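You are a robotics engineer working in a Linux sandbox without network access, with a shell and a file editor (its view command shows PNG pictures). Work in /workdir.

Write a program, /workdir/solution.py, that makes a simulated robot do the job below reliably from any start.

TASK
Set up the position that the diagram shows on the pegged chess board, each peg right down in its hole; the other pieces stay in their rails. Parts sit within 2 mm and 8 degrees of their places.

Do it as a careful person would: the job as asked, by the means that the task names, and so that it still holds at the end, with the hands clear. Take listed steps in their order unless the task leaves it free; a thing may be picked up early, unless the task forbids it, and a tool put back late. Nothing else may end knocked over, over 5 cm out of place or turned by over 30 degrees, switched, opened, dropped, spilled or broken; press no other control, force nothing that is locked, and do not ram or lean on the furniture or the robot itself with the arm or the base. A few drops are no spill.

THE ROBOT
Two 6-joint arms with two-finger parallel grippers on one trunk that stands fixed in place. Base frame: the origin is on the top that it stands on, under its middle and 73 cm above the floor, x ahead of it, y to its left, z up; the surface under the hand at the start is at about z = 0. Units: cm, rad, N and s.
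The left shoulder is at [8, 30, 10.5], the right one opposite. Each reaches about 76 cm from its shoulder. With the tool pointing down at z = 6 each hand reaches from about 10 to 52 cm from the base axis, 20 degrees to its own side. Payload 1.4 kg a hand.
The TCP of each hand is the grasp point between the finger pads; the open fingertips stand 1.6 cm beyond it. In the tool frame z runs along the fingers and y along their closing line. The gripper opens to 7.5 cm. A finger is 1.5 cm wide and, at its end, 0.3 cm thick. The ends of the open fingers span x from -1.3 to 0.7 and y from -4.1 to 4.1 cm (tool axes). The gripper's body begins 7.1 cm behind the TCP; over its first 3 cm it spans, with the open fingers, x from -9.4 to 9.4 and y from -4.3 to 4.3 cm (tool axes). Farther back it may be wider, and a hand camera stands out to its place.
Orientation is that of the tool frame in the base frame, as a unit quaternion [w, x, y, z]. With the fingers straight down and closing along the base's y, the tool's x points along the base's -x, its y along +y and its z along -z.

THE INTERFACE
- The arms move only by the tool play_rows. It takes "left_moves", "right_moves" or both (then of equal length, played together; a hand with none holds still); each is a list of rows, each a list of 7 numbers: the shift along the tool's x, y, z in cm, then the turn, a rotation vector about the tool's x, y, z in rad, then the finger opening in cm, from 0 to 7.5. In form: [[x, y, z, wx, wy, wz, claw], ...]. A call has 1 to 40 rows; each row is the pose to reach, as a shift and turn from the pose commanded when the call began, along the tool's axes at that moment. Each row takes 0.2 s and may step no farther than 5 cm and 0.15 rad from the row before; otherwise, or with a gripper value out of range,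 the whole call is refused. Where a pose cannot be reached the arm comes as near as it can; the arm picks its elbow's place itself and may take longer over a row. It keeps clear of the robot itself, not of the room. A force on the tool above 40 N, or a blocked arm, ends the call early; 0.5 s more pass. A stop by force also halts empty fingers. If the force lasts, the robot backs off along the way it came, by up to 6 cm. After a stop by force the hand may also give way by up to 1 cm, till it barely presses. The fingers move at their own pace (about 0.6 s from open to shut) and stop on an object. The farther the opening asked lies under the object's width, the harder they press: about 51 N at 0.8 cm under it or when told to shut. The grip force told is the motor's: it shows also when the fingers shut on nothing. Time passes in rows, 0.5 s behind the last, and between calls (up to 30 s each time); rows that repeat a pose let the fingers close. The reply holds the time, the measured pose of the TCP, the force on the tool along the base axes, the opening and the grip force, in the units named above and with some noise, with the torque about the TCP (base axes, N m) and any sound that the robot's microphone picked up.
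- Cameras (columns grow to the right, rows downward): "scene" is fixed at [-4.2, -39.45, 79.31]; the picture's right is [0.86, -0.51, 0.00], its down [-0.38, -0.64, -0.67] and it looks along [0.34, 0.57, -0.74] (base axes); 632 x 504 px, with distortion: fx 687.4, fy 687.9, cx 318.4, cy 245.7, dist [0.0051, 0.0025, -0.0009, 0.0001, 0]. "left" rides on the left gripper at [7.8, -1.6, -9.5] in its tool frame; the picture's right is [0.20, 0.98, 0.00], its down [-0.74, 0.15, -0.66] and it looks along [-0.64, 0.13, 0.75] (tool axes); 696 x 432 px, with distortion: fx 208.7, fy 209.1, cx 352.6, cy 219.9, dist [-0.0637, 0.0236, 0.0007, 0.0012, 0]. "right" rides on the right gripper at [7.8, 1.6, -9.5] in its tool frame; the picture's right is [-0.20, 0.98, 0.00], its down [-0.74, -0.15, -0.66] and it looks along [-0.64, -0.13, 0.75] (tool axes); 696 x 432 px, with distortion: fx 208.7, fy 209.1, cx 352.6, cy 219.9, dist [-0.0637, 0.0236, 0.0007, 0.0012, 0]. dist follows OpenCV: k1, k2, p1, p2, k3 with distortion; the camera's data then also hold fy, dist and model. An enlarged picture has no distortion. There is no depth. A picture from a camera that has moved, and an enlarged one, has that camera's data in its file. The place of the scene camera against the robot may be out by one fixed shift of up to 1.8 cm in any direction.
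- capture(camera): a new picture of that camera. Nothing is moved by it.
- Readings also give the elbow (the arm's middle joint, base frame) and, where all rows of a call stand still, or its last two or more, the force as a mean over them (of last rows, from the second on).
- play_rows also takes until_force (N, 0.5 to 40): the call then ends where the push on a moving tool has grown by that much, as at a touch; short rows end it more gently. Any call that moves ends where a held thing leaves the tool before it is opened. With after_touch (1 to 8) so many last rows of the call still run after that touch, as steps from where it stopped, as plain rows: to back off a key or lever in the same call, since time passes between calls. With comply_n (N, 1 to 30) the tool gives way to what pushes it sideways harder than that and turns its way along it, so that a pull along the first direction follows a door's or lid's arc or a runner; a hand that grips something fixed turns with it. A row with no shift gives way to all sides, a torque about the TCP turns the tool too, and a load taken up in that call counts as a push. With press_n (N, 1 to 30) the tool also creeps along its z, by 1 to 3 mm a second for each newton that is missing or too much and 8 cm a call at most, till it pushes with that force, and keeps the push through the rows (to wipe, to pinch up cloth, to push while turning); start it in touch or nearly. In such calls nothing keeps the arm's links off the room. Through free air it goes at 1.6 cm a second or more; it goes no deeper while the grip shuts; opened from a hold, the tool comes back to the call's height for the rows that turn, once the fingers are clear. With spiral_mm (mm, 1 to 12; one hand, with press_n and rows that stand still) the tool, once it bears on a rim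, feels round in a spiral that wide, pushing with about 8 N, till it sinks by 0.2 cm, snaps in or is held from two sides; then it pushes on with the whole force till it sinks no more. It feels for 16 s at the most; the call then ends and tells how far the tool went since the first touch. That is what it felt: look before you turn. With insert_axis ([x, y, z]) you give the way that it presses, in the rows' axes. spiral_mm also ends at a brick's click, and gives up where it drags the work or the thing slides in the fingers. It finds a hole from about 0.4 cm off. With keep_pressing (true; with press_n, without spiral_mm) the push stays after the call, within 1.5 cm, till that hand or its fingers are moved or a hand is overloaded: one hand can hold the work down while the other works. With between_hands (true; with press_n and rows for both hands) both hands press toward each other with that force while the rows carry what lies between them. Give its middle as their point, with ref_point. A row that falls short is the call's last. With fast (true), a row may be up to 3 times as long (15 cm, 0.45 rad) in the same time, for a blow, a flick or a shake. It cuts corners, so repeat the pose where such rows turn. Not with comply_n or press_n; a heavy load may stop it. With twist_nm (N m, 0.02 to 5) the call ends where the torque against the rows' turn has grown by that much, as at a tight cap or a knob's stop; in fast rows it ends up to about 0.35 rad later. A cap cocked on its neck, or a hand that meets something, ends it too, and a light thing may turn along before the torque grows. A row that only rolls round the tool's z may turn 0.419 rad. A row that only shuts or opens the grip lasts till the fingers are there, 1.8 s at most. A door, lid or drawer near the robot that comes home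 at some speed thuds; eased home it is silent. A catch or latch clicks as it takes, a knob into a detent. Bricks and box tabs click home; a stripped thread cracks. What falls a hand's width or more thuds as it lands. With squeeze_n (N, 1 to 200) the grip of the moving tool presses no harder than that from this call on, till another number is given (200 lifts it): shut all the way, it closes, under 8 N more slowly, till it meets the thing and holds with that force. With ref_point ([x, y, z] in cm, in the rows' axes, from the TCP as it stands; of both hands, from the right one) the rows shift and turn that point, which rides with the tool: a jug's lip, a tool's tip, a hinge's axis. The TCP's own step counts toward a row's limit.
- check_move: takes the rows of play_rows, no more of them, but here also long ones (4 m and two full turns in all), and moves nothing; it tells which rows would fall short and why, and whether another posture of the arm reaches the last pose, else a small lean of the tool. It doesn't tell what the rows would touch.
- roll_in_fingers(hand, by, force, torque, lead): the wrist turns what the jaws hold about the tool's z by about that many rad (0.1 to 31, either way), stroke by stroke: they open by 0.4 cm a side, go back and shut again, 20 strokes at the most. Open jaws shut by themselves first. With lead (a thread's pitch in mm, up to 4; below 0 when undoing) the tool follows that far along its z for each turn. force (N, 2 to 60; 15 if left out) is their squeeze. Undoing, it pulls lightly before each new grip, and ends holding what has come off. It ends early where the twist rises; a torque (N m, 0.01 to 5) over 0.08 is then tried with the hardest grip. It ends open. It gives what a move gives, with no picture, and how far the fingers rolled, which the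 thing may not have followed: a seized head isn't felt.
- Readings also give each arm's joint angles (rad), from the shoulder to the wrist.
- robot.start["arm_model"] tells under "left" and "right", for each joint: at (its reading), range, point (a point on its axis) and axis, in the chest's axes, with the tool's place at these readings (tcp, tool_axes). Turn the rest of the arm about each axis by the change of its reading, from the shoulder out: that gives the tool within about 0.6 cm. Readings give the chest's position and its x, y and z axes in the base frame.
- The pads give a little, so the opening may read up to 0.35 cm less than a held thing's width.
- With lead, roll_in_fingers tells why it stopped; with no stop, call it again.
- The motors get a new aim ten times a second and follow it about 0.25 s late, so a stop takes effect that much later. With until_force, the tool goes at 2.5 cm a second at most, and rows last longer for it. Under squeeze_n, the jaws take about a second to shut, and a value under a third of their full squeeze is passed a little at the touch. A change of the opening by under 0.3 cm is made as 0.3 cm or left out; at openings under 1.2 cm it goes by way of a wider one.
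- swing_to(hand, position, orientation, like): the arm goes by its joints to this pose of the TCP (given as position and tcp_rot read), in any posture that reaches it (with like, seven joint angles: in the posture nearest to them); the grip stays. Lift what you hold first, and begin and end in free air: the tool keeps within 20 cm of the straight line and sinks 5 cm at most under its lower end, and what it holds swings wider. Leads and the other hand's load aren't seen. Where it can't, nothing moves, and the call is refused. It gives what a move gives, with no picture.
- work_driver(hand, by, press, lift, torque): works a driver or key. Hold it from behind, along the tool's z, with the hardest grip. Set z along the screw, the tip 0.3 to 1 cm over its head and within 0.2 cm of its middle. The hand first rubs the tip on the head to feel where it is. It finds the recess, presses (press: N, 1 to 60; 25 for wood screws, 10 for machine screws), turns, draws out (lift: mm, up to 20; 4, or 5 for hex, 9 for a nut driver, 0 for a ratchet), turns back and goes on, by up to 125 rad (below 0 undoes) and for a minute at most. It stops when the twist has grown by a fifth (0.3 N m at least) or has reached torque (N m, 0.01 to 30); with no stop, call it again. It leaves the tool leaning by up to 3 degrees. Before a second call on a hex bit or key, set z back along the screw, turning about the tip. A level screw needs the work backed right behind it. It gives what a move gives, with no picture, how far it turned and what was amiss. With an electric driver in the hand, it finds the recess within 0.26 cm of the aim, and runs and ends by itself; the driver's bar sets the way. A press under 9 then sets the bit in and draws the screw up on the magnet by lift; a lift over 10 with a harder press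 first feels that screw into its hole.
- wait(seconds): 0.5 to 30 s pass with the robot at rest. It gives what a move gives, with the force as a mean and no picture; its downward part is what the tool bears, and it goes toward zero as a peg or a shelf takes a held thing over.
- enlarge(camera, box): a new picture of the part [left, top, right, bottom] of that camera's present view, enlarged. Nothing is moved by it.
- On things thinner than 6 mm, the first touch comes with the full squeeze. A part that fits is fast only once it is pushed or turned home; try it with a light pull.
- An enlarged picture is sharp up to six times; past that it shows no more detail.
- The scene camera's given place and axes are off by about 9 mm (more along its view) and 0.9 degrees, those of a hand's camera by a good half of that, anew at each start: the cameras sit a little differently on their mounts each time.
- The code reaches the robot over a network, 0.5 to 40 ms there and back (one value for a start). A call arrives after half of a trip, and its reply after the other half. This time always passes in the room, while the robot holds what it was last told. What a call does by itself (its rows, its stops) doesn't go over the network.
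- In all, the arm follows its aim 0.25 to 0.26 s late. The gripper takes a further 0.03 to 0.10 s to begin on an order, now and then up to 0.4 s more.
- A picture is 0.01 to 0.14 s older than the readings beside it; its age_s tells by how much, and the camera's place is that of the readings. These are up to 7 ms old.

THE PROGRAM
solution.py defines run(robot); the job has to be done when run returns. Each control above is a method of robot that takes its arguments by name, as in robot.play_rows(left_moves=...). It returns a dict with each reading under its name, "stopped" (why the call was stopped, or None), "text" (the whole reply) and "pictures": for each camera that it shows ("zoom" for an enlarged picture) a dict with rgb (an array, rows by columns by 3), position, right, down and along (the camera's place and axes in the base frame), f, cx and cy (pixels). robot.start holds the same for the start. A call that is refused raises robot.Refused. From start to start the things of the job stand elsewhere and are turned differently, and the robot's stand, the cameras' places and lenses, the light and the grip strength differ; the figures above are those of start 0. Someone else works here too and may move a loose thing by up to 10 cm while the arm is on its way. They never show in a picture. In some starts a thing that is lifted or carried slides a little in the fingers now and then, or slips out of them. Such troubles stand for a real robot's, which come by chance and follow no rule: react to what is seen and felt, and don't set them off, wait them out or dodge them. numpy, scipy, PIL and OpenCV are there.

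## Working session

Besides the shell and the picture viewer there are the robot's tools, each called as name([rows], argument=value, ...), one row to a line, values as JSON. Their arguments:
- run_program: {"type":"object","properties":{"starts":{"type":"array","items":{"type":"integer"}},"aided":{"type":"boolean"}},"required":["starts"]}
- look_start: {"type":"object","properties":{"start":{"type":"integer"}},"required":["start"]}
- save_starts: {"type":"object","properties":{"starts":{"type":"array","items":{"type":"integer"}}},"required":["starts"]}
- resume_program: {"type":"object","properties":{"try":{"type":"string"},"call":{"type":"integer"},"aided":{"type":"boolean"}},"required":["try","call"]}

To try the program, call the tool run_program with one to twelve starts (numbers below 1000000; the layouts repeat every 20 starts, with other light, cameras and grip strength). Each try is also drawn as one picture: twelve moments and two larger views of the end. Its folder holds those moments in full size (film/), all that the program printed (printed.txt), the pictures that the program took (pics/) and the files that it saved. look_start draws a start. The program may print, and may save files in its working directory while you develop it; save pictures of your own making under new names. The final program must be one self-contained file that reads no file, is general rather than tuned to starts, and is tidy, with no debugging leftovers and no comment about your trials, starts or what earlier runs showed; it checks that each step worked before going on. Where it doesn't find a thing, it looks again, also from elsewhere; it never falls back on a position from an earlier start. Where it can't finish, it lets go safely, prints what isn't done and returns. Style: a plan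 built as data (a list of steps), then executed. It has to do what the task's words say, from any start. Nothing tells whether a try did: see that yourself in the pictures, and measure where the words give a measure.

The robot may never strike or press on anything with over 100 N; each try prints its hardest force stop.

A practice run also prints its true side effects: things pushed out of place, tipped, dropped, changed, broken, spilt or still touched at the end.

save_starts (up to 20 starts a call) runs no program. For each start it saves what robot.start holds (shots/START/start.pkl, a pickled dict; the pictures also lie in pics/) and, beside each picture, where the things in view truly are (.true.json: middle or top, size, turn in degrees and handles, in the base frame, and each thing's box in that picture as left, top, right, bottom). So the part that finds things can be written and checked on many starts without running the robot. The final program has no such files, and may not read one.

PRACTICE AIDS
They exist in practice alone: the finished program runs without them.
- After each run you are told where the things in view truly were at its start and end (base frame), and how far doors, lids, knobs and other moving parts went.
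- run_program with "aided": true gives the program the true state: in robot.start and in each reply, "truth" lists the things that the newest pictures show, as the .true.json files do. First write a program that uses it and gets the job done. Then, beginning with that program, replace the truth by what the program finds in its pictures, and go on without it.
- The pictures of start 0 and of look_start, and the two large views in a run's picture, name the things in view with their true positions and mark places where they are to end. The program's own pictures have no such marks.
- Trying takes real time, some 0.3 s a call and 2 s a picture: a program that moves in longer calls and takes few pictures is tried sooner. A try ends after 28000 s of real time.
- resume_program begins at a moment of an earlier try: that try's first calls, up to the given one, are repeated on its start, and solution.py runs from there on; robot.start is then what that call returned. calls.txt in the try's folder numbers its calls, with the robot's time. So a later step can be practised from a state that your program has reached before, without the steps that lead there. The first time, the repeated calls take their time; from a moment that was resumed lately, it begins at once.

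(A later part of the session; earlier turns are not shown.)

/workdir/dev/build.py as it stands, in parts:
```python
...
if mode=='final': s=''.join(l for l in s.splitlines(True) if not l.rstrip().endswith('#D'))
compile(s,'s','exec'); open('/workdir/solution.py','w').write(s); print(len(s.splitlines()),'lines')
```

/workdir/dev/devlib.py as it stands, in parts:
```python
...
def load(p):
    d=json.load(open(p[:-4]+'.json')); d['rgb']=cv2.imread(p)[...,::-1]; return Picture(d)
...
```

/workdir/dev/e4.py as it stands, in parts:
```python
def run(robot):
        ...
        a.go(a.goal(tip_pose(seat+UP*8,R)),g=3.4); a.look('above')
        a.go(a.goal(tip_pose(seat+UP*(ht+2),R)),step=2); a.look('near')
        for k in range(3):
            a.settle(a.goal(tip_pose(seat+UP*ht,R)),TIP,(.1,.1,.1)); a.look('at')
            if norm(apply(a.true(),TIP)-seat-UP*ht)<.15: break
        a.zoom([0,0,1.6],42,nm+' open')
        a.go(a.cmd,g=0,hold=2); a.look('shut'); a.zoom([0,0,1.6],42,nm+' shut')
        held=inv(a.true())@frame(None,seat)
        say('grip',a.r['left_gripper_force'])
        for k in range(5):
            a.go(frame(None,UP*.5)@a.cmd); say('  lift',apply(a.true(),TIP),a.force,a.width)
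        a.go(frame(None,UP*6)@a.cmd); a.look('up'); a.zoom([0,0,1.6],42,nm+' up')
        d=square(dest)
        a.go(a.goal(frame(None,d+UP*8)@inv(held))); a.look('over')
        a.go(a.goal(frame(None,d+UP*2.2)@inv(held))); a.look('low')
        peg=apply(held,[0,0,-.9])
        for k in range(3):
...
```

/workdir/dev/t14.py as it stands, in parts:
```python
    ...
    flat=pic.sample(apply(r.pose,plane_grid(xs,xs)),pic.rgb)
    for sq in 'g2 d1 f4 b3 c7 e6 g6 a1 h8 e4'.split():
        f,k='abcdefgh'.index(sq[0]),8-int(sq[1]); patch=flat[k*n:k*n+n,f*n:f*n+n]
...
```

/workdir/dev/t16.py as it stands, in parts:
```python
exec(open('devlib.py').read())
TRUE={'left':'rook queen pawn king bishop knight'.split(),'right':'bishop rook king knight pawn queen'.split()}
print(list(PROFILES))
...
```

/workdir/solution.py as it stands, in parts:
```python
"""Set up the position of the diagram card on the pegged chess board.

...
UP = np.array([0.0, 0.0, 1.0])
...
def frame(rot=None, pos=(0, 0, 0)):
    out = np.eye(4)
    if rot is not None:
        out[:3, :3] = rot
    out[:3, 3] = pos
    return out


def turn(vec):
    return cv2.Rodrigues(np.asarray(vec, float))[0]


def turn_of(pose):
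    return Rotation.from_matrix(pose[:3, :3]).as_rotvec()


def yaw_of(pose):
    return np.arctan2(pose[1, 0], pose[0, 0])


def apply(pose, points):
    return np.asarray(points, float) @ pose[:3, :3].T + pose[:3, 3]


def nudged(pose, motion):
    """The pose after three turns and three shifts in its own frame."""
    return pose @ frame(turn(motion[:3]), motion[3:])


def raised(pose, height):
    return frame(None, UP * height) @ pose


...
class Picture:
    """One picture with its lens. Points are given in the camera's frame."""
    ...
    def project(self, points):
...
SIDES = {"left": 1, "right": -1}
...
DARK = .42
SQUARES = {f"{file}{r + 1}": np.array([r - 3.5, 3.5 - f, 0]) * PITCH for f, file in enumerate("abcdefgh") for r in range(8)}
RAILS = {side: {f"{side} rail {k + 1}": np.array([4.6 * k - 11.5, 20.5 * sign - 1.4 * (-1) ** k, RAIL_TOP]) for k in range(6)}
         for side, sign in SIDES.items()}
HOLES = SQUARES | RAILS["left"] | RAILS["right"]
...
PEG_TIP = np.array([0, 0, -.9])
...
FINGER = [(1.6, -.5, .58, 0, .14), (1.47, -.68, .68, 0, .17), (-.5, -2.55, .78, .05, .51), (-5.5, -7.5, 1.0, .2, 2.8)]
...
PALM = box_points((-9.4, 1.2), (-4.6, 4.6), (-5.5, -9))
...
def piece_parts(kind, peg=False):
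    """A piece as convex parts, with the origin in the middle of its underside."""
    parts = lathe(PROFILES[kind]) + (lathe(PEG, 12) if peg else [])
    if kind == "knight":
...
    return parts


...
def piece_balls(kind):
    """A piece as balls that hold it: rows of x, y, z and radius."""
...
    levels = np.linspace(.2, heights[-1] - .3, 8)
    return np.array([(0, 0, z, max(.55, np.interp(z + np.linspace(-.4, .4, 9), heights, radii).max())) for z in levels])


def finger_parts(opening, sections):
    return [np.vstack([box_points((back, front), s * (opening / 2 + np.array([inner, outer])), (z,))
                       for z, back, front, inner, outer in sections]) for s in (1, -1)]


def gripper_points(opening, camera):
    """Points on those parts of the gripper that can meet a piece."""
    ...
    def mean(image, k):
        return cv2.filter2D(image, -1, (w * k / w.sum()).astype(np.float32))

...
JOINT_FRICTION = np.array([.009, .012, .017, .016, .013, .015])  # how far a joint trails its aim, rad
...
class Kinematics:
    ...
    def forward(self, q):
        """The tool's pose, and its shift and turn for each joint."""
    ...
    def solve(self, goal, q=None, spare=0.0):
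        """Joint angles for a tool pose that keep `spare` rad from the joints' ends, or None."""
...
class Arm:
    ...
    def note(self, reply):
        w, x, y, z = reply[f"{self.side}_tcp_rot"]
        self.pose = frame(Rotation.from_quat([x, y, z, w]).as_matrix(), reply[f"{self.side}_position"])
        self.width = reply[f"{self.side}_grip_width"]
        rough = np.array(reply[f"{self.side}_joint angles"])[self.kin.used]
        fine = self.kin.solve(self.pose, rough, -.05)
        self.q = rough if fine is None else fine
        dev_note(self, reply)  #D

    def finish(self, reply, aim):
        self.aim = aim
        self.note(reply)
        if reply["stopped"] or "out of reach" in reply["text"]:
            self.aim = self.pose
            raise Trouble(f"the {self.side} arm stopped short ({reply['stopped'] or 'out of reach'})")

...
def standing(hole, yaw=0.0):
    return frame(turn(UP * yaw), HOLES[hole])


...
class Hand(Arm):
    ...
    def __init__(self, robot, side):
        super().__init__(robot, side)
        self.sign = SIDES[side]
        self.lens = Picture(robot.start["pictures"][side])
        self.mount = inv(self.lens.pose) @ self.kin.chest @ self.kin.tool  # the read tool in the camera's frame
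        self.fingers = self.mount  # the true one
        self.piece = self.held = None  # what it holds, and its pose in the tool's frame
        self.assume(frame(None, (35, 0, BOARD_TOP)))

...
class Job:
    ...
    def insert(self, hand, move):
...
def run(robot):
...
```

```bash
cd /workdir/dev; wc -l p*_*.py; cat > mock.py <<'E'
"""Crude offline stand-in for the robot: python mock.py START [seed] [key=value ...]"""
import sys,os,pickle,json,time,copy
import numpy as np, cv2
args=sys.argv[1:]; START=int(args[0]); OPT=dict(a.split('=') for a in args[1:] if '=' in a)
os.makedirs(f'/workdir/tmp/mock{START}',exist_ok=True); os.chdir(f'/workdir/tmp/mock{START}')
S={}; exec(compile(open('/workdir/solution.py').read(),'/workdir/solution.py','exec'),S)
globals().update({k:v for k,v in S.items() if not k.startswith('__') and k not in('START','OPT','time')})
rng=np.random.default_rng(int(OPT.get('seed',START)))
P=pickle.load(open('/workdir/tmp/patches.pkl','rb'))
tex=np.zeros((384,384,3),np.float32)
for f in range(8):
    for r in range(8):
        n='abcdefgh'[f]+str(r+1); tex[(7-r)*48:(8-r)*48,f*48:f*48+48]=P[n][1] if n in 'g2 d1 f4 b3 c7 e6 g6'.split() else np.median(P['a1' if (f+r)%2==0 else 'e4'][1],(0,1))
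WID=dict(pawn=1.43,rook=1.71,knight=.95,bishop=1.5,queen=1.66,king=1.68)
class Mock:
    class Refused(Exception): pass
    def __init__(s):
        st=pickle.load(open(f'/workdir/shots/{START%20}/start.pkl','rb')); s.start=st; s.t=0; s.n=0; s.pics=0
        c=[t for t in json.load(open(f'/workdir/shots/{START%20}/pics/000_scene.true.json'))['things'] if t['name']=='pegged chess board'][0]['centre']
        s.board=frame(None,[c[0],c[1],3.3]); s.card=s.board@frame(turn([0,-np.radians(60),0]),[25.5,rng.uniform(-4,7),11])
        s.pieces=[]
        for side,col,ks in (('left','white','rook queen pawn king bishop knight'),('right','black','bishop rook king knight pawn queen')):
            for h,k in zip(RAILS[side],ks.split()): s.pieces.append(dict(col=col,kind=k,pose=s.board@standing(h,-SIDES[side]*np.pi/2)))
        s.A={}
        for side in SIDES:
            k=Kinematics(st,side); st['pictures'][side]['dist']=[0]*5; cam=inv(k.chest@k.tool)@Picture(st['pictures'][side]).pose
            s.A[side]=dict(k=k,q=k.at.copy(),cmd=raised(k.chest@k.tool,.5),off=rng.normal(0,1,6)*[.01,.008,.008,.025,.025,.025],cam=cam,tcam=nudged(cam,rng.normal(0,1,6)*([.005]*3+[.3]*3)),w=7.5,held=None,band=JOINT_FRICTION*rng.uniform(.7,1.3,6))
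        s.lifts=0
    def true(s,a): return a['k'].forward(a['q']+a['off'])[0]
    def force_to(s,a,T):
        q=a['k'].solve(T,a['q']+a['off'],-.1)
        if q is not None: a['q']=q-a['off']
    def reply(s,stopped=None,text=''):
        r=dict(stopped=stopped,text=text,time_s=s.t); s.n+=1
        for side,a in s.A.items():
            T=a['k'].forward(a['q'])[0]; x,y,z,w=Rotation.from_matrix(T[:3,:3]).as_quat()
            r.update({side+'_position':T[:3,3].round(2).tolist(),side+'_tcp_rot':np.round([w,x,y,z],3).tolist(),side+'_force':[0,0,0],side+'_moment':[0,0,0],side+'_grip_width':a['w'],side+'_gripper_force':0,side+'_joint angles':np.insert(a['q'],2,0).round(3).tolist()})
        return r
    def ground(s,p):
        x,y=p[:2]
        return 0 if max(abs(x),abs(y))<13.8 else -.2 if abs(x)<14 and abs(abs(y)-20.5)<2.7 else -2.4 if abs(x-.5)<16 and abs(y)<28 else -3.3
    def fall(s,p):
        T=inv(s.board)@p['pose']; tip=apply(T,PEG_TIP); h=min(HOLES.values(),key=lambda h:norm(h[:2]-tip[:2]))
        if norm(h[:2]-tip[:2])<.3 and tip[2]<h[2]+.3 and T[2,2]>.95: p['pose']=s.board@frame(turn(UP*yaw_of(T)),h); return
        for _ in range(100):
            at=np.r_[tip[:2]+rng.normal(0,3,2),0] if 'at' not in OPT else np.array([*eval(OPT['at']),0.]); R=turn(UP*rng.uniform(0,6.3))@turn([0,np.radians(93),0])
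            ends=[at+R[:,2]*z+R[:,1]*y for z in(-1,0,2,4) for y in (-1,1)]
            if len({s.ground(e) for e in ends})==1 and all(norm(apply(inv(s.board),q['pose'][:3,3])[:2]-e[:2])>1.6 for q in s.pieces if q is not p for e in ends): break
        p['pose']=s.board@frame(R,at+UP*(s.ground(at)+1.045)); print('MOCK: fell',p['col'],p['kind'],at.round(1),R[:,2].round(2))
    def step(s,a,T,g):
        qc=a['k'].solve(T,a['q'])
        if qc is None: return 'reach'
        a['cmd']=T; q0=a['q']; before=s.true(a); b=a['band']*rng.uniform(.85,1.1,6)
        a['q']=np.where(abs(qc-q0)>b,qc-np.sign(qc-q0)*b,q0); H=s.true(a)
        if g is not None and g>a['w']+.1:
            if a['held']: p=a['held'][0]; a['held']=None; s.fall(p)
            a['w']=g
        elif g is not None and g<a['w']-.1 and not a['held']:
            a['w']=g
            for p in s.pieces:
                D=inv(H)@p['pose']; ax=apply(D,np.linspace(.3,piece_balls(p['kind'])[-1,2],12)[:,None]*UP); ok=(abs(ax[:,0]+.2)<1)&(abs(ax[:,1])<2)&(abs(ax[:,2]-.4)<1.2)
                if ok.any() and g<WID[p['kind']]:
                    H=H@frame(None,[0,ax[ok,1].mean(),0]); s.force_to(a,H); a['held']=[p,inv(s.true(a))@p['pose'],p['pose'][:3,3].copy()]; a['w']=WID[p['kind']]; s.lifts+=1; return
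        if a['held']:
            p,D,from_=a['held']; T0=inv(s.board)@before@D; T1=inv(s.board)@H@D; tip=apply(T1,PEG_TIP); t0=apply(T0,PEG_TIP)
            h=min(HOLES.values(),key=lambda h:norm(h[:2]-t0[:2])); fix=np.zeros(3)
            if T1[2,2]>.7 and tip[2]<s.ground(tip):
                if norm(h[:2]-(t0 if t0[2]<h[2]-.05 else (tip+t0)/2)[:2])<.27: fix=np.r_[h[:2]-tip[:2],max(0,h[2]-.9-tip[2])]
                else: fix=np.r_[(t0-tip)[:2]*(t0[2]<s.ground(tip)+.02),s.ground(tip)-tip[2]]
                s.force_to(a,frame(None,s.board[:3,:3]@fix)@H); H=s.true(a)
            p['pose']=H@D
            if str(s.lifts) in OPT.get('slide','').split(',') and norm(p['pose'][:3,3]-from_)>8 and not p.get('slid'):
                p['slid']=1; g_=frame(None,UP*2.5); a['held'][1]=frame(None,[rng.normal(0,.2),0,.4])@D@g_@frame(turn([0,rng.normal(0,.2),0]))@inv(g_); print('MOCK: slid')
            if str(s.lifts) in OPT.get('drop','').split(',') and norm(p['pose'][:3,3]-from_)>float(OPT.get('after',12)):
                a['held']=None; a['w']=0; s.fall(p); return 'dropped'
        pts=apply(H,gripper_points(a['w'],a['cam'][:3,3]))
        for p in s.pieces:
            if not(a['held'] and a['held'][0] is p):
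                B=piece_balls(p['kind']); gap=(cdist(pts,apply(p['pose'],B[:,:3]))-B[:,3]).min()
                if gap<-.05: print('MOCK: touch',p['col'],p['kind'],round(gap,2),'t',round(s.t))
        low=min(q[2]-s.ground(q) for q in apply(inv(s.board),pts))
        if low<-.1: print('MOCK: ground',round(low,2),'t',round(s.t))
    def play_rows(s,left_moves=None,right_moves=None,**k):
        side='left' if left_moves else 'right'; rows=np.array(left_moves or right_moves); a=s.A[side]; c=a['cmd']; last=c
        assert len(rows)<=40
        if 'move' in OPT and s.t>float(OPT['move']) and not any(b['held'] and 0 for b in s.A.values()) and s.true(a)[2,3]>12:
            del OPT['move']; M=frame(None,s.board[:3,3]+[-1,rng.choice([-6,6]),0])@frame(turn([0,0,float(OPT.get('spin',0))]))@frame(None,-s.board[:3,3]); s.board=M@s.board; print('MOCK: moved',s.board[:3,3])
            for p in s.pieces: p['pose']=M@p['pose']
        for r in rows:
            T=c@frame(turn(r[3:6]),r[:3]); D=inv(last)@T; assert norm(D[:3,3])<=5 and norm(turn_of(D))<=.15,(D,); last=T; s.t+=.2
            e=s.step(a,T,r[6])
            if e=='reach': return s.reply(None,'out of reach')
            if e: return s.reply('the held thing left')
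        s.t+=.5
        return s.reply()
    def swing_to(s,hand,position,orientation):
        w,x,y,z=orientation; s.step(s.A[hand],frame(Rotation.from_quat([x,y,z,w]).as_matrix(),position),None); s.t+=1; return s.reply()
    def shot(s,side,f,c):
        a=s.A[side]; d=dict(s.start['pictures'][side]); C=a['k'].forward(a['q'])[0]@a['cam']; T=s.true(a)@a['tcam']; s.pics+=1
        d.update(position=C[:3,3].round(2).tolist(),right=C[:3,0].tolist(),down=C[:3,1].tolist(),along=C[:3,2].tolist(),f=f,fy=f,cx=c[0],cy=c[1])
        pic=Picture(d); v,u=np.mgrid[0:864,0:1392].astype(np.float32); rays=np.stack([((u-.5)/2-c[0])/f,((v-.5)/2-c[1])/f,np.ones_like(u)],-1).astype(np.float32)
        im=np.full((864,1392,3),170,np.uint8)
        def hit(F,z):
            M=(inv(F)@T).astype(np.float32); r=cv2.transform(rays,M[:3,:3]); t=(z-M[2,3])/r[...,2]; t[t<0]=1e4
            return M[0,3]+t*r[...,0],M[1,3]+t*r[...,1]
        x,y=hit(s.board,-3.3); im[(abs(x)<60)&(abs(y)<70)]=(165,110,65)
        x,y=hit(s.card,0); im[(abs(x)<15)&(abs(y+5)<21)]=(220,215,200); m=(abs(x)<12.8)&(abs(y)<12.8); im[m]=tex[np.clip(((12.8-x[m])*15).astype(int),0,383),np.clip(((12.8-y[m])*15).astype(int),0,383)]
        x,y=hit(s.board,-2.4); im[(abs(x-.5)<16)&(abs(y)<28)]=(45,85,65)
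        x,y=hit(s.board,-.2); im[(abs(x)<14)&(abs(y-20.5)<2.7)]=(95,60,45); im[(abs(x)<14)&(abs(y+20.5)<2.7)]=(200,140,70)
        x,y=hit(s.board,0); im[(abs(x)<13.8)&(abs(y)<13.8)]=(110,65,45); m=(abs(x)<12)&(abs(y)<12); x,y=x[m],y[m]
        col=np.where(((np.floor(x/3)+np.floor(y/3))%2==0)[:,None],(225,190,110),(135,70,45)); col[np.hypot(x%3-1.5,y%3-1.5)<.35]=(25,15,10); im[m]=col
        items=[]
        for p in s.pieces:
            low=apply(inv(s.board)@p['pose'],PEG_TIP)
            for k,part in enumerate(piece_parts(p['kind'],low[2]>s.ground(low)-.2)): items.append((apply(inv(T)@p['pose'],part),np.array((232,215,170) if p['col']=='white' else (32,24,20))*(1-.04*(k%3))))
        for part in finger_parts(a['w'],FINGER[:3])+finger_parts(a['w'],FINGER[2:])+[PALM]: items.append((apply(inv(a['tcam']),part),np.array((60,58,56))))
        for pts,col in sorted(items,key=lambda i:-norm(i[0].mean(0))):
            if pts[:,2].min()>.5: cv2.fillConvexPoly(im,cv2.convexHull(((pic.project(pts)*2+.5)*16).astype(np.int32)),col.tolist(),cv2.LINE_8,4)
        im=cv2.GaussianBlur(cv2.resize(im,(696,432),interpolation=cv2.INTER_AREA),(0,0),.7)
        d['rgb']=np.clip(im+rng.normal(0,1.5,im.shape),0,255).astype(np.uint8); s.n+=1
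        return d
    def capture(s,camera):
        d=s.start['pictures'][camera]; return dict(pictures={camera:s.shot(camera,d['f'],(d['cx'],d['cy']))})
    def enlarge(s,camera,box):
        assert 0<=box[0]<box[2]<=696 and 0<=box[1]<box[3]<=432,box
        d=s.start['pictures'][camera]; k=696/(box[2]-box[0]); return dict(pictures={'zoom':s.shot(camera,d['f']*k,((d['cx']-box[0])*k,(d['cy']-box[1])*k))})
m=Mock(); t=time.time(); run(m)
out=[]
for p in m.pieces:
    T=inv(m.board)@p['pose']; h=[n for n,v in HOLES.items() if norm(v-T[:3,3])<.05]
    if not h or h[0] in SQUARES: out.append(f"{p['col'][0]}{p['kind']}:{h[0] if h else T[:3,3].round(1)}")
print('END',START,'t %.0f calls %d pics %d real %.0f'%(m.t,m.n,m.pics,time.time()-t),*out)
E
python mock.py 0; cut -c1-190 ../tmp/mock0/log.txt | head -120
```

```text
  148 p1_geometry.py
  183 p2_shapes.py
  196 p3_checker.py
  146 p4_arm.py
  142 p5_hand.py
   79 p6_plan.py
  304 p7_job.py
   42 p8_run.py
 1240 total
The diagram shows: white pawn b3, white rook d1, white knight f4, white king g2, black king c7, black bishop e6, black pawn g6
Trouble: the right arm can't reach
Not done: white pawn on b3
Not done: white rook on d1
Not done: white knight on f4
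Not done: white king on g2
Not done: black bishop on e6
Not done: black pawn on g6
END 0 t 58 calls 60 pics 30 real 19 bking:c7
    0 STEP rise left
    2 STEP rise right
    5 STEP rest right
    7 STEP survey left
   10     crossings 45
   10     look left tip [-1.58  6.52 14.51] jump [  2.95 -10.01   0.2 ] [ 0.5  -0.24 -1.98] F [0 0 0] w 7.5
   10 STEP check_fingers left
   11   fingers left [-0.44  0.33  0.5 ] [-0.4  -0.05  0.14] share 1.00 0.76
   11     look left tip [ 0.5   2.95 10.59] jump [ 0.69 -0.08 -0.27] [-0.31  0.3  -0.03] F [0 0 0] w 7.5
   11     crossings 40
   11     look left tip [ 0.34  2.85 10.56] jump [-0.16 -0.09 -0.03] [ 0.24 -0.04  0.04] F [0 0 0] w 7.5
   11 STEP read_diagram left
   14     glyph pawn 0.2 2.8 1.12
   14     glyph rook 0.0 4.1 1.05
   14     glyph knight 0.7 3.3 1.78
   14     glyph king 0.3 3.7 1.11
   14     glyph king 0.4 3.8 0.64
   14     glyph bishop 0.1 2.8 0.55
   14     glyph pawn 0.2 2.8 0.29
   14 STEP name_pieces left
   14   rail [] []
   17     crossings 39
   17     look left tip [ 0.99 24.2   8.61] jump [ 0.52  0.34 -0.14] [-0.71 -1.04  0.5 ] F [0 0 0] w 7.5
   17   rail [[0.44 0.95 0.46 0.35 0.34 0.34 0.46 0.46 0.59]
 [0.5  0.51 0.45 0.43 0.95 0.66 0.48 0.44 0.51]
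 [0.95 0.51 0.42 0.49 0.45 0.46 0.54 0.42 0.56]
 [0.53 0.54 0.45 0.44 0.71 0.95 0.53 0.49 0.57]
 [0.53 0.47 0.44 0.94 0.47 0.39 0.44 0.49 0.47]
 [0.37 0.48 0.41 0.35 0.31 0.29 0.4  0.57 0.85]] [[0.99 1.   1.03 0.95 0.95 0.95]]
   17   pieces ['the white rook', 'the white queen', 'the white pawn', 'the white king', 'the white bishop', 'the white knight']
   17 STEP rest left
   22 STEP survey right
   25     crossings 46
   25     look right tip [ -1.32 -26.57  14.07] jump [-0.89  0.   -0.26] [0.19 0.42 2.82] F [0 0 0] w 7.5
   25 STEP check_fingers right
   28   fingers right [-0.19  0.16  0.28] [-0.2  -0.05  0.14] share 1.00 0.75
   28     look right tip [ 0.11 -2.73 10.63] jump [ 0.15  0.29 -0.18] [-0.23 -0.1   0.05] F [0 0 0] w 7.5
   28     crossings 41
   28     look right tip [-0.54 -2.59 10.67] jump [-0.65  0.13  0.04] [-0.37 -0.02  0.03] F [0 0 0] w 7.5
   28 STEP name_pieces right
   31     crossings 41
   31     look right tip [  1.62 -22.52   9.75] jump [ 0.46 -0.12 -0.1 ] [ 0.62 -0.4  -0.11] F [0 0 0] w 7.5
   31   rail [[0.43 0.38 0.4  0.95 0.28 0.26 0.37 0.35 0.39]
 [0.53 0.94 0.52 0.42 0.44 0.44 0.58 0.51 0.53]
 [0.56 0.58 0.52 0.45 0.73 0.94 0.57 0.51 0.55]
 [0.53 0.51 0.41 0.46 0.43 0.38 0.94 0.47 0.59]
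 [0.96 0.45 0.4  0.44 0.35 0.34 0.45 0.42 0.44]
 [0.53 0.47 0.44 0.41 0.95 0.66 0.45 0.41 0.44]] [[0.15 0.15 0.15 0.12 0.12 0.12]]
   31   pieces ['the white rook', 'the white queen', 'the white pawn', 'the white king', 'the white bishop', 'the white knight', 'the black bishop', 'the black rook', 'the black king', 'the 
   31 plan the black king right c7 cost 1.8 lean 35 [30. 45.]
   31 plan the black bishop right e6 cost 1.0 lean 28 [0. 0.]
   31 plan the black pawn right g6 cost 0.7 lean 22 [45. 45.]
   31 plan the white king left g2 cost 0.2 lean 22 [-30. -30.]
   31 plan the white knight left f4 cost 2.5 lean 22 [-90. -90.]
   31 plan the white rook left d1 cost 0.5 lean 22 [30. 30.]
   31 plan the white pawn left b3 cost 0.5 lean 22 [0. 0.]
   31 STEP pick right the black king c7
   35     crossings 42
   35     look right tip [ -2.24 -21.89   8.35] jump [ 0.03 -0.02  0.1 ] [-0.7   0.25  0.09] F [0 0 0] w 3.4
   35     measure the black king support 0.72 share 0.77 at [ -2.33 -21.91  -0.17] change [-0.03  0.    0.03] [-0.01 -0.16 -0.02]
   36       settle [0.3]
   38       settle [0.5]
   38     crossings 32
   38     look right tip [ -2.35 -21.93   2.04] jump [-0.05 -0.04  0.  ] [-0.01  0.01 -0.04] F [0 0 0] w 3.4
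   39     crossings 33
   39     look right tip [ -2.36 -21.96   2.02] jump [-0.01 -0.03 -0.  ] [-0.01  0.    0.04] F [0 0 0] w 1.68
   39     measure the black king support 0.75 share 0.79 at [ -2.32 -21.93  -0.19] change [-0.03 -0.02  0.01] [-0.04 -0.69  0.03]
   39 STEP carry right the black king c7
   44     crossings 16
   44     look right tip [6.91 4.85 7.29] jump [-0.47  0.34  0.03] [ 0.01 -0.11 -0.03] F [0 0 0] w 1.68
   44     measure the black king support 0.90 share 0.99 at [6.9  4.85 5.09] change [-0.02  0.    0.  ] [-0.02  0.07 -0.01]
   44 STEP insert right the black king c7
   45     crossings 18
   45     look right tip [7.56 4.42 4.3 ] jump [-0.02 -0.03  0.01] [-0.01  0.    0.01] F [0 0 0] w 1.68
   45     measure the black king support 0.89 share 1.00 at [7.58 4.44 2.09] change [ 0.  0. -0.] [ 0.04  0.13 -0.01]
   45     peg miss [ 0.08 -0.06  0.94]
   46       settle [10.6, 0.8]
   46     crossings 19
   46     look right tip [7.52 4.47 3.32] jump [-0.   -0.   -0.01] [-0.    0.02  0.02] F [0 0 0] w 1.68
   46     measure the black king support 0.88 share 0.98 at [7.53 4.5  1.11] change [-0.  0.  0.] [ 0.    0.   -0.02]
   46     peg miss [ 0.02  0.01 -0.04]
   48     lowered [-0.01  0.    0.23] [0 0 0]
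   50     pressed 2 [0.01 0.03 0.02] [ 0.32  2.95 -0.41] [0 0 0]
   51     pressed 4 [0.02 0.03 0.02] [ 0.39  4.54 -0.52] [0 0 0]
   52     crossings 19
   52     look right tip [7.64 4.69 2.21] jump [ 0.02  0.03 -0.01] [0.07 0.11 0.02] F [0 0 0] w 1.68
   52     measure the black king support 0.89 share 1.00 at [7.55 4.56 0.01] change [ 0.01 -0.   -0.  ] [-0.04 -0.12  0.  ]
   52 STEP release right the black king c7
   53     crossings 18
   53     look right tip [7.64 4.69 2.21] jump [-0. -0.  0.] [ 0.02 -0.    0.01] F [0 0 0] w 3.4
   53     measure the black king support 0.90 share 0.97 at [7.5  4.49 0.01] change [-0.01 -0.    0.01] [-0.07 -0.29  0.06]
   53   released the black king height 0.00
   53 STEP pick right the black bishop e6
   53 TROUBLE the right arm can't reachTraceback (most recent call last):
  File "/workdir/solution.py", line 1258, in run
    job.execute(job.plan(job.active))
    ~~~~~~~~~~~^^^^^^^^^^^^^^^^^^^^^^
  File "/workdir/solution.py", line 1235, in execute
    getattr(self, step.action)(self.hands[step.side], *step.details)
    ~~~~~~~~~~~~~~~~~~~~~~~~~~^^^^^^^^^^^^^^^^^^^^^^^^^^^^^^^^^^^^^^
  File "/workdir/solution.py", line 1139, in pick
    self.go_over(hand, place)
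    ~~~~~~~~~~~~^^^^^^^^^^^^^
  File "/workdir/solution.py", line 1014, in go_over
    hand.move(*[raised(start, h) for h in (.5, 1, 1.6) if h < corners[0][2, 3] - start[2, 3]], *corners)
    ~~~~~~~~~^^^^^^^^^^^^^^^^^^^^^^^^^^^^^^^^^^^^^^^^^^^^^^^^^^^^^^^^^^^^^^^^^^^^^^^^^^^^^^^^^^^^^^^^^^^
  File "/workdir/solution.py", line 777, in move
    self.follow([self.reading_at(place) for place in path[1:]])
    ~~~~~~~~~~~^^^^^^^^^^^^^^^^^^^^^^^^^^^^^^^^^^^^^^^^^^^^^^^^
  File "/workdir/solution.py", line 663, in follow
    raise Trouble(f"the {self.side} arm can't reach")
Trouble: the right arm can't reach

During handling of the above exception, another exception occurred:

Traceback (most recent call last):
  File "/workdir/solution.py", line 1263, in run
    job.recover(job.hands[job.active])
    ~~~~~~~~~~~^^^^^^^^^^^^^^^^^^^^^^^
  File "/workdir/solution.py", line 1249, in recover
    self.survey(hand)
    ~~~~~~~~~~~^^^^^^
  File "/workdir/solution.py", line 1034, in survey
    self.go_to_post(hand, post)
    ~~~~~~~~~~~~~~~^^^^^^^^^^^^
  File "/workdir/solution.py", line 1021, in go_to_post
    self.go_over(hand, frame(hand.twist.T @ goal[:3, :3], apply(inv(hand.board), goal[:3, 3])))
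    ~~~~~~~~~~~~^^^^^^^^^^^^^^^^^^^^^^^^^^^^^^^^^^^^^^^^^^^^^^^^^^^^^^^^^^^^^^^^^^^^^^^^^^^^^^^
  File "/workdir/solution.py", line 1014, in go_over
    hand.move(*[raised(start, h) for h in (.5, 1, 1.6) if h < corners[0][2, 3] - start[2, 3]], *corners)
    ~~~~~~~~~^^^^^^^^^^^^^^^^^^^^^^^^^^^^^^^^^^^^^^^^^^^^^^^^^^^^^^^^^^^^^^^^^^^^^^^^^^^^^^^^^^^^^^^^^^^
  File "/workdir/solution.py", line 777, in move
    self.follow([self.reading_at(place) for place in path[1:]])
    ~~~~~~~~~~~^^^^^^^^^^^^^^^^^^^^^^^^^^^^^^^^^^^^^^^^^^^^^^^^
  File "/workdir/solution.py", line 663, in follow
    raise Trouble(f"the {self.side} arm can't reach")
Trouble: the right arm can't reach
```

```bash
cd /workdir/dev && wc -l *.py && cat p1_geometry.py p2_shapes.py
```

```text
    77 arm0.py
   196 base.py
     9 build.py
    27 bundle.py
    27 dev_head.py
    22 devlib.py
     9 draw.py
    29 e2.py
    26 e3.py
    38 e4.py
    41 e5.py
    47 exp.py
   132 mock.py
   148 p1_geometry.py
   183 p2_shapes.py
   196 p3_checker.py
   146 p4_arm.py
   142 p5_hand.py
    79 p6_plan.py
   304 p7_job.py
    42 p8_run.py
    20 plot.py
   127 shapes.py
    25 t1.py
    13 t10.py
    13 t11.py
    15 t12.py
    24 t13.py
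    20 t14.py
    14 t15.py
    18 t16.py
    22 t17.py
    12 t2.py
    13 t3.py
    25 t4.py
    22 t5.py
    19 t6.py
    32 t7.py
    33 t8.py
    13 t9.py
  2400 total
"""Set up the position of the diagram card on the pegged chess board.

The hand cameras do the measuring: the checker pattern gives a hand's true pose over the board, and the outlines
of the fingers and pieces tell where these are. Lengths are in cm. The board's frame has its origin in the middle
of the playing surface, x toward the eighth rank, y toward the a-file and z up.
"""
from collections import namedtuple
from dataclasses import dataclass
from functools import cache, cached_property
from itertools import islice, product

import cv2
import numpy as np
from numpy.linalg import inv, norm
from scipy.ndimage import maximum_filter
from scipy.optimize import least_squares
from scipy.spatial.distance import cdist
from scipy.spatial.transform import Rotation

UP = np.array([0.0, 0.0, 1.0])
BEARINGS = 16
PADDING = 130


class Trouble(Exception):
    """A step did not work."""


# ---------------------------------------------------------------- geometry

def frame(rot=None, pos=(0, 0, 0)):
    out = np.eye(4)
    if rot is not None:
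        out[:3, :3] = rot
    out[:3, 3] = pos
    return out


def turn(vec):
    return cv2.Rodrigues(np.asarray(vec, float))[0]


def turn_of(pose):
    return Rotation.from_matrix(pose[:3, :3]).as_rotvec()


def yaw_of(pose):
    return np.arctan2(pose[1, 0], pose[0, 0])


def apply(pose, points):
    return np.asarray(points, float) @ pose[:3, :3].T + pose[:3, 3]


def nudged(pose, motion):
    """The pose after three turns and three shifts in its own frame."""
    return pose @ frame(turn(motion[:3]), motion[3:])


def raised(pose, height):
    return frame(None, UP * height) @ pose


def between(a, b, step, angle=0.1):
    """Poses from a (left out) to b, at most a step and an angle apart."""
    shift, spin = b[:3, 3] - a[:3, 3], turn_of(inv(a) @ b)
    n = int(np.ceil(max(norm(shift) / step, norm(spin) / angle, 1)))
    return [frame(a[:3, :3] @ turn(spin * t), a[:3, 3] + shift * t) for t in np.arange(1, n + 1) / n]


def tool_rot(heading, lean):
    """Fingers down and leaning forward by `lean` degrees, toward `heading` degrees."""
    return turn(UP * np.radians(heading)) @ turn([0, -np.radians(lean), 0]) @ np.diag([-1.0, 1.0, -1.0])


def plane_grid(xs, ys):
    x, y = np.meshgrid(xs, ys, indexing="ij")
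    return np.stack([x, y, np.zeros_like(x)], -1)


def box_points(*spans):
    return np.array(list(product(*spans)), float)


class Picture:
    """One picture with its lens. Points are given in the camera's frame."""

    def __init__(self, data):
        self.rgb = np.asarray(data["rgb"], np.float32)
        self.grey = np.ascontiguousarray(self.rgb[..., :2].mean(-1))
        self.size = np.array(self.rgb.shape[1::-1])
        axes = np.column_stack([data["right"], data["down"], data["along"]])
        self.pose = frame(Rotation.from_matrix(axes).as_matrix(), data["position"])
        self.f = np.array([data["f"], data.get("fy", data["f"])], float)
        self.c = np.array([data["cx"], data["cy"]], float)
        self.dist = np.array(data.get("dist", np.zeros(5)), float)
        self.likeness = {}

    def project(self, points):
        z = np.maximum(points[..., 2], 1e-3)
        x, y = np.clip(points[..., 0] / z, -3, 3), np.clip(points[..., 1] / z, -3, 3)
        k1, k2, p1, p2, k3 = self.dist
        r2 = x * x + y * y
        gain = 1 + r2 * (k1 + r2 * (k2 + r2 * k3))
        u = x * gain + 2 * p1 * x * y + p2 * (r2 + 2 * x * x)
        v = y * gain + p1 * (r2 + 2 * y * y) + 2 * p2 * x * y
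        return np.stack([u, v], -1) * self.f + self.c

    def shows(self, pixels, border=4):
        return ((pixels > border) & (pixels < self.size - 1 - border)).all(-1)

    def sample(self, points, image):
        """Values of the image at a 2-D array of points; NaN outside it."""
        uv = self.project(points).astype(np.float32)
        return cv2.remap(image, uv[..., 0], uv[..., 1], cv2.INTER_LINEAR,
                         borderMode=cv2.BORDER_CONSTANT, borderValue=(np.nan,) * 3)

    @cached_property
    def slopes(self):
        """The change of each colour from pixel to pixel, as a share of its level around there."""
        light = (self.rgb / 255) ** 1.6
        soft, level = cv2.GaussianBlur(light, (0, 0), 1), cv2.GaussianBlur(light, (0, 0), 5) + .025
        return [cv2.Sobel(soft, -1, *d, ksize=3) / 13 / level for d in ((1, 0), (0, 1))]

    def edges(self, pixels, normals, dark):
        """How strongly the colour steps across an outline, at a 2-D array of pixels."""
        uv = pixels.astype(np.float32)
        gx, gy = (cv2.remap(g, uv[..., 0], uv[..., 1], cv2.INTER_LINEAR) for g in self.slopes)
        return edge_strength(gx * normals[..., :1] + gy * normals[..., 1:], dark)

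    def outline_maps(self, dark):
        """For each bearing of an outline's normal, how much each pixel looks like such an outline (padded)."""
        if dark not in self.likeness:
            gx, gy = self.slopes
            full, maps = edge_strength(np.hypot(gx, gy), False), []
            for a in np.arange(BEARINGS) * 2 * np.pi / BEARINGS:
                gain = edge_strength(gx * np.float32(np.cos(a)) + gy * np.float32(np.sin(a)), dark)
                like = gain / (gain + .02) * np.minimum(gain / (full + 1e-6), 1) ** 6
                maps.append(np.pad(cv2.dilate(like, np.ones((3, 3))), PADDING))
            self.likeness[dark] = maps
        return self.likeness[dark]


def edge_strength(step, dark):
    """A dark body only gives steps toward a brighter outside."""
    if dark:
        step = np.maximum(step, 0)
    return np.sqrt(np.einsum("...i,...i", step, step)) / 1.5


# ---------------------------------------------------------------- the chess set and the gripper

SIDES = {"left": 1, "right": -1}
PITCH = 3.0
BOARD_TOP = 3.3
RAIL_TOP = -0.2
MAT_TOP = -2.4
DIAGRAM_PITCH = 3.2
DARK = .42
SQUARES = {f"{file}{r + 1}": np.array([r - 3.5, 3.5 - f, 0]) * PITCH for f, file in enumerate("abcdefgh") for r in range(8)}
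RAILS = {side: {f"{side} rail {k + 1}": np.array([4.6 * k - 11.5, 20.5 * sign - 1.4 * (-1) ** k, RAIL_TOP]) for k in range(6)}
         for side, sign in SIDES.items()}
HOLES = SQUARES | RAILS["left"] | RAILS["right"]
PEG = [(.14, -.9), (.29, -.68), (.3, 0)]
PEG_TIP = np.array([0, 0, -.9])
FOOT = [(1.045, 0), (1.045, .35)]
# Turned profiles as (radius, height).
PROFILES = {
    "pawn": FOOT + [(.61, .88), (.6, 1.65), (.8, 1.77), (.5, 1.98), (.69, 2.3), (.7, 2.68), (.42, 3.08)],
    "rook": FOOT + [(.78, .85), (.72, 2.38), (.92, 2.58), (.92, 3.38), (.85, 3.68)],
    "knight": FOOT + [(.81, .91)],
    "bishop": FOOT + [(.65, .9), (.57, 2.15), (.84, 2.27), (.45, 2.6), (.69, 2.97), (.62, 3.5), (.16, 4.08),
                      (.24, 4.27), (.1, 4.5)],
    "queen": FOOT + [(.7, .88), (.58, 2.8), (.91, 2.95), (.56, 3.25), (.92, 4.35), (.42, 4.5), (.2, 4.88)],
    "king": FOOT + [(.72, .9), (.6, 3.0), (.94, 3.17), (.58, 3.47), (.86, 4.47), (.3, 4.68), (.18, 4.7), (.18, 5.8)],
}
# Height of the fingertips over a piece's underside.
GRIP_HEIGHT = {"pawn": 1.1, "rook": 1.7, "knight": 1.7, "bishop": 1.3, "queen": 2.3, "king": 2.3}
# The knight's neck and head, seen from the side, as (forward, height).
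KNIGHT = [[(-.77, .91), (.68, .91), (.17, 2.72), (-.93, 2.9)],
          [(-.93, 2.9), (-.8, 3.65), (-.3, 4.22), (1.19, 3.06), (1.15, 2.64), (1.05, 2.55)]]
# A finger's cross-sections in the tool's frame: z, back x, front x, inner and outer y.
FINGER = [(1.6, -.5, .58, 0, .14), (1.47, -.68, .68, 0, .17), (-.5, -2.55, .78, .05, .51), (-5.5, -7.5, 1.0, .2, 2.8)]
FINGERTIP = np.array([0, 0, 1.6])
PALM = box_points((-9.4, 1.2), (-4.6, 4.6), (-5.5, -9))


def lathe(profile, sides=24):
    a = np.arange(sides) * 2 * np.pi / sides
    rings = [np.column_stack([r * np.cos(a), r * np.sin(a), np.full(sides, z)]) for r, z in profile]
    return [np.vstack(pair) for pair in zip(rings, rings[1:])]


@cache
def piece_parts(kind, peg=False):
    """A piece as convex parts, with the origin in the middle of its underside."""
    parts = lathe(PROFILES[kind]) + (lathe(PEG, 12) if peg else [])
    if kind == "knight":
        parts += [np.array([(x, y, z) for x, z in side for y in (-.52, .52)]) for side in KNIGHT]
    return parts


@cache
def piece_balls(kind):
    """A piece as balls that hold it: rows of x, y, z and radius."""
    radii, heights = np.array(PROFILES[kind] + ([(.95, 2), (1.2, 3), (.7, 4.2)] if kind == "knight" else [])).T
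    levels = np.linspace(.2, heights[-1] - .3, 8)
    return np.array([(0, 0, z, max(.55, np.interp(z + np.linspace(-.4, .4, 9), heights, radii).max())) for z in levels])


def finger_parts(opening, sections):
    return [np.vstack([box_points((back, front), s * (opening / 2 + np.array([inner, outer])), (z,))
                       for z, back, front, inner, outer in sections]) for s in (1, -1)]


def gripper_points(opening, camera):
    """Points on those parts of the gripper that can meet a piece."""
    table = np.array(FINGER)[::-1].T
    points = [box_points(np.linspace(-9.4, 2, 12), np.linspace(-4.3, 4.3, 9), (-7.1,)),
              camera + box_points(*[(-1.3, 0, 1.3)] * 3)]
    for z in np.linspace(-5.5, 1.6, 12):
        back, front, _, outer = (np.interp(z, table[0], row) for row in table[1:])
        points.append(box_points(np.linspace(back, front, 5), (-opening / 2 - outer, opening / 2 + outer), (z,)))
    return np.vstack(points)


# ---------------------------------------------------------------- outlines

Hull = namedtuple("Hull", "corners pixels normals lengths")


def hulls_of(pic, parts, pose):
    hulls = []
    for corners in parts:
        uv = pic.project(apply(pose, corners))
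        order = cv2.convexHull(uv.astype(np.float32), clockwise=False, returnPoints=False)[:, 0]
        edge = np.roll(uv[order], -1, 0) - uv[order]
        lengths = np.maximum(norm(edge, axis=1), 1e-6)
        hulls.append(Hull(corners[order], uv[order], edge[:, ::-1] * (1, -1) / lengths[:, None], lengths))
    return hulls


def depth_in(hull, pixels):
    """How far pixels lie inside a hull (negative outside)."""
    return ((hull.pixels * hull.normals).sum(1) - pixels @ hull.normals.T).min(-1)


def in_sight(pic, pixels, covers, spare):
    clear = pic.shows(pixels, spare)
    for cover in covers:
        clear &= depth_in(cover, pixels) < -spare
    return clear


def outline(pic, parts, pose, covers=(), spacing=3.0):
    """Points of a body's visible outline, in its own frame, and their outward normals in the picture."""
    hulls = hulls_of(pic, parts, pose)
    points, normals = [], []
    for hull in hulls:
        ends = np.cumsum(hull.lengths)
        s = np.arange(spacing / 2, min(ends[-1], 4000), spacing)
        i = np.searchsorted(ends, s)
        t = ((ends[i] - s) / hull.lengths[i])[:, None]
        p = hull.corners[i] * t + np.roll(hull.corners, -1, 0)[i] * (1 - t)
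        pixels = pic.project(apply(pose, p))
        keep = in_sight(pic, pixels, covers, 3)
        for other in hulls:
            if other is not hull:
                keep &= depth_in(other, pixels + .3 * hull.normals[i]) < 0
        points.append(p[keep])
        normals.append(hull.normals[i][keep])
    return np.vstack(points), np.vstack(normals)


def search_outline(pic, parts, guesses, dark, reach, covers=()):
    """The best of some guessed poses, each slid across the picture by up to `reach` cm, and its support."""
    best, maps = (guesses[0], 0.0), pic.outline_maps(dark)
    for pose in guesses:
        points, normals = outline(pic, parts, pose, covers)
        if len(points) < 20:
            continue
        few = np.s_[::max(1, len(points) // 120)]
        points, normals = apply(pose, points[few]), normals[few]
        scale = pic.f[0] / points[:, 2].mean()
        r = min(int(reach * scale), PADDING)
        corners = np.round(pic.project(points)).astype(int) + PADDING - r
        bearings = np.round(np.arctan2(normals[:, 1], normals[:, 0]) * BEARINGS / 2 / np.pi).astype(int)
        support = sum(maps[b][v:v + 2 * r + 1, u:u + 2 * r + 1] for (u, v), b in zip(corners, bearings)) / len(points)
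        v, u = np.unravel_index(support.argmax(), support.shape)
        if support[v, u] > best[1]:
            best = frame(None, np.array([u - r, v - r, 0]) / scale) @ pose, float(support[v, u])
    return best


def fit_outline(pic, parts, pose, dark, sigma, covers=(), prior=None):
    """Pull a body's pose in the camera's frame onto the picture's edges; also gives the share of its outline found.

    sigma tells how far the body may be from the prior, for the three turns and three shifts in its own frame."""
    prior, stiffness, share = pose if prior is None else prior, np.asarray(sigma, float) ** -2, 0.0
    for reach in (6, 4, 3, 2.5, 2.5):
        points, normals = outline(pic, parts, pose, covers)
        if len(points) < 20:
            return pose, 0.0
        pixels = pic.project(apply(pose, points))
        offsets = np.arange(-reach, reach + .1, .25)
        gain = pic.edges(pixels[:, None] + offsets[:, None] * normals[:, None], normals[:, None], dark)
        gain = np.where(gain >= maximum_filter(gain, (1, 5)), gain, 0)
        gain[:, [0, -1]] = 0
        at = (gain / (gain + .03) * np.exp(-.5 * (offsets / reach) ** 2)).argmax(1)
        trust, seen = np.clip((gain[np.arange(len(at)), at] - .008) / .025, 0, 1), offsets[at]
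        jac = np.column_stack([((pic.project(apply(nudged(pose, d), points)) - pixels) * normals).sum(1) * 1e3
                               for d in np.eye(6) * 1e-3])
        away = inv(prior) @ pose
        away, step = np.r_[turn_of(away), away[:3, 3]], np.zeros(6)
        for _ in range(6):
            w = trust / (1 + (3.5 * (seen - jac @ step) / reach) ** 2) ** 2 / 6
            step = np.linalg.solve(jac.T @ (jac * w[:, None]) + np.diag(stiffness), jac.T @ (w * seen) - stiffness * away)
        pose, share = nudged(pose, step), float((trust * (abs(seen - jac @ step) < 1.3)).mean())
    return pose, share


def likeness(pic, kind, pose, dark):
    """How much the thing at about this pose looks like a piece of this kind, from 0 to 1."""
    guess, support = search_outline(pic, piece_parts(kind), [pose], dark, .35)
    return (support + fit_outline(pic, piece_parts(kind), guess, dark, [.01] * 3 + [.25] * 3)[1]) / 2


def shade_at(pic, view, seat):
    """How bright the piece on a seat is, against the brighter things in the picture."""
    stem = apply(view, seat + np.linspace(.5, 2.5, 9)[:, None] * UP)
    return np.nanmedian(pic.sample(stem[None], pic.grey)) / np.percentile(pic.grey, 90)
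```

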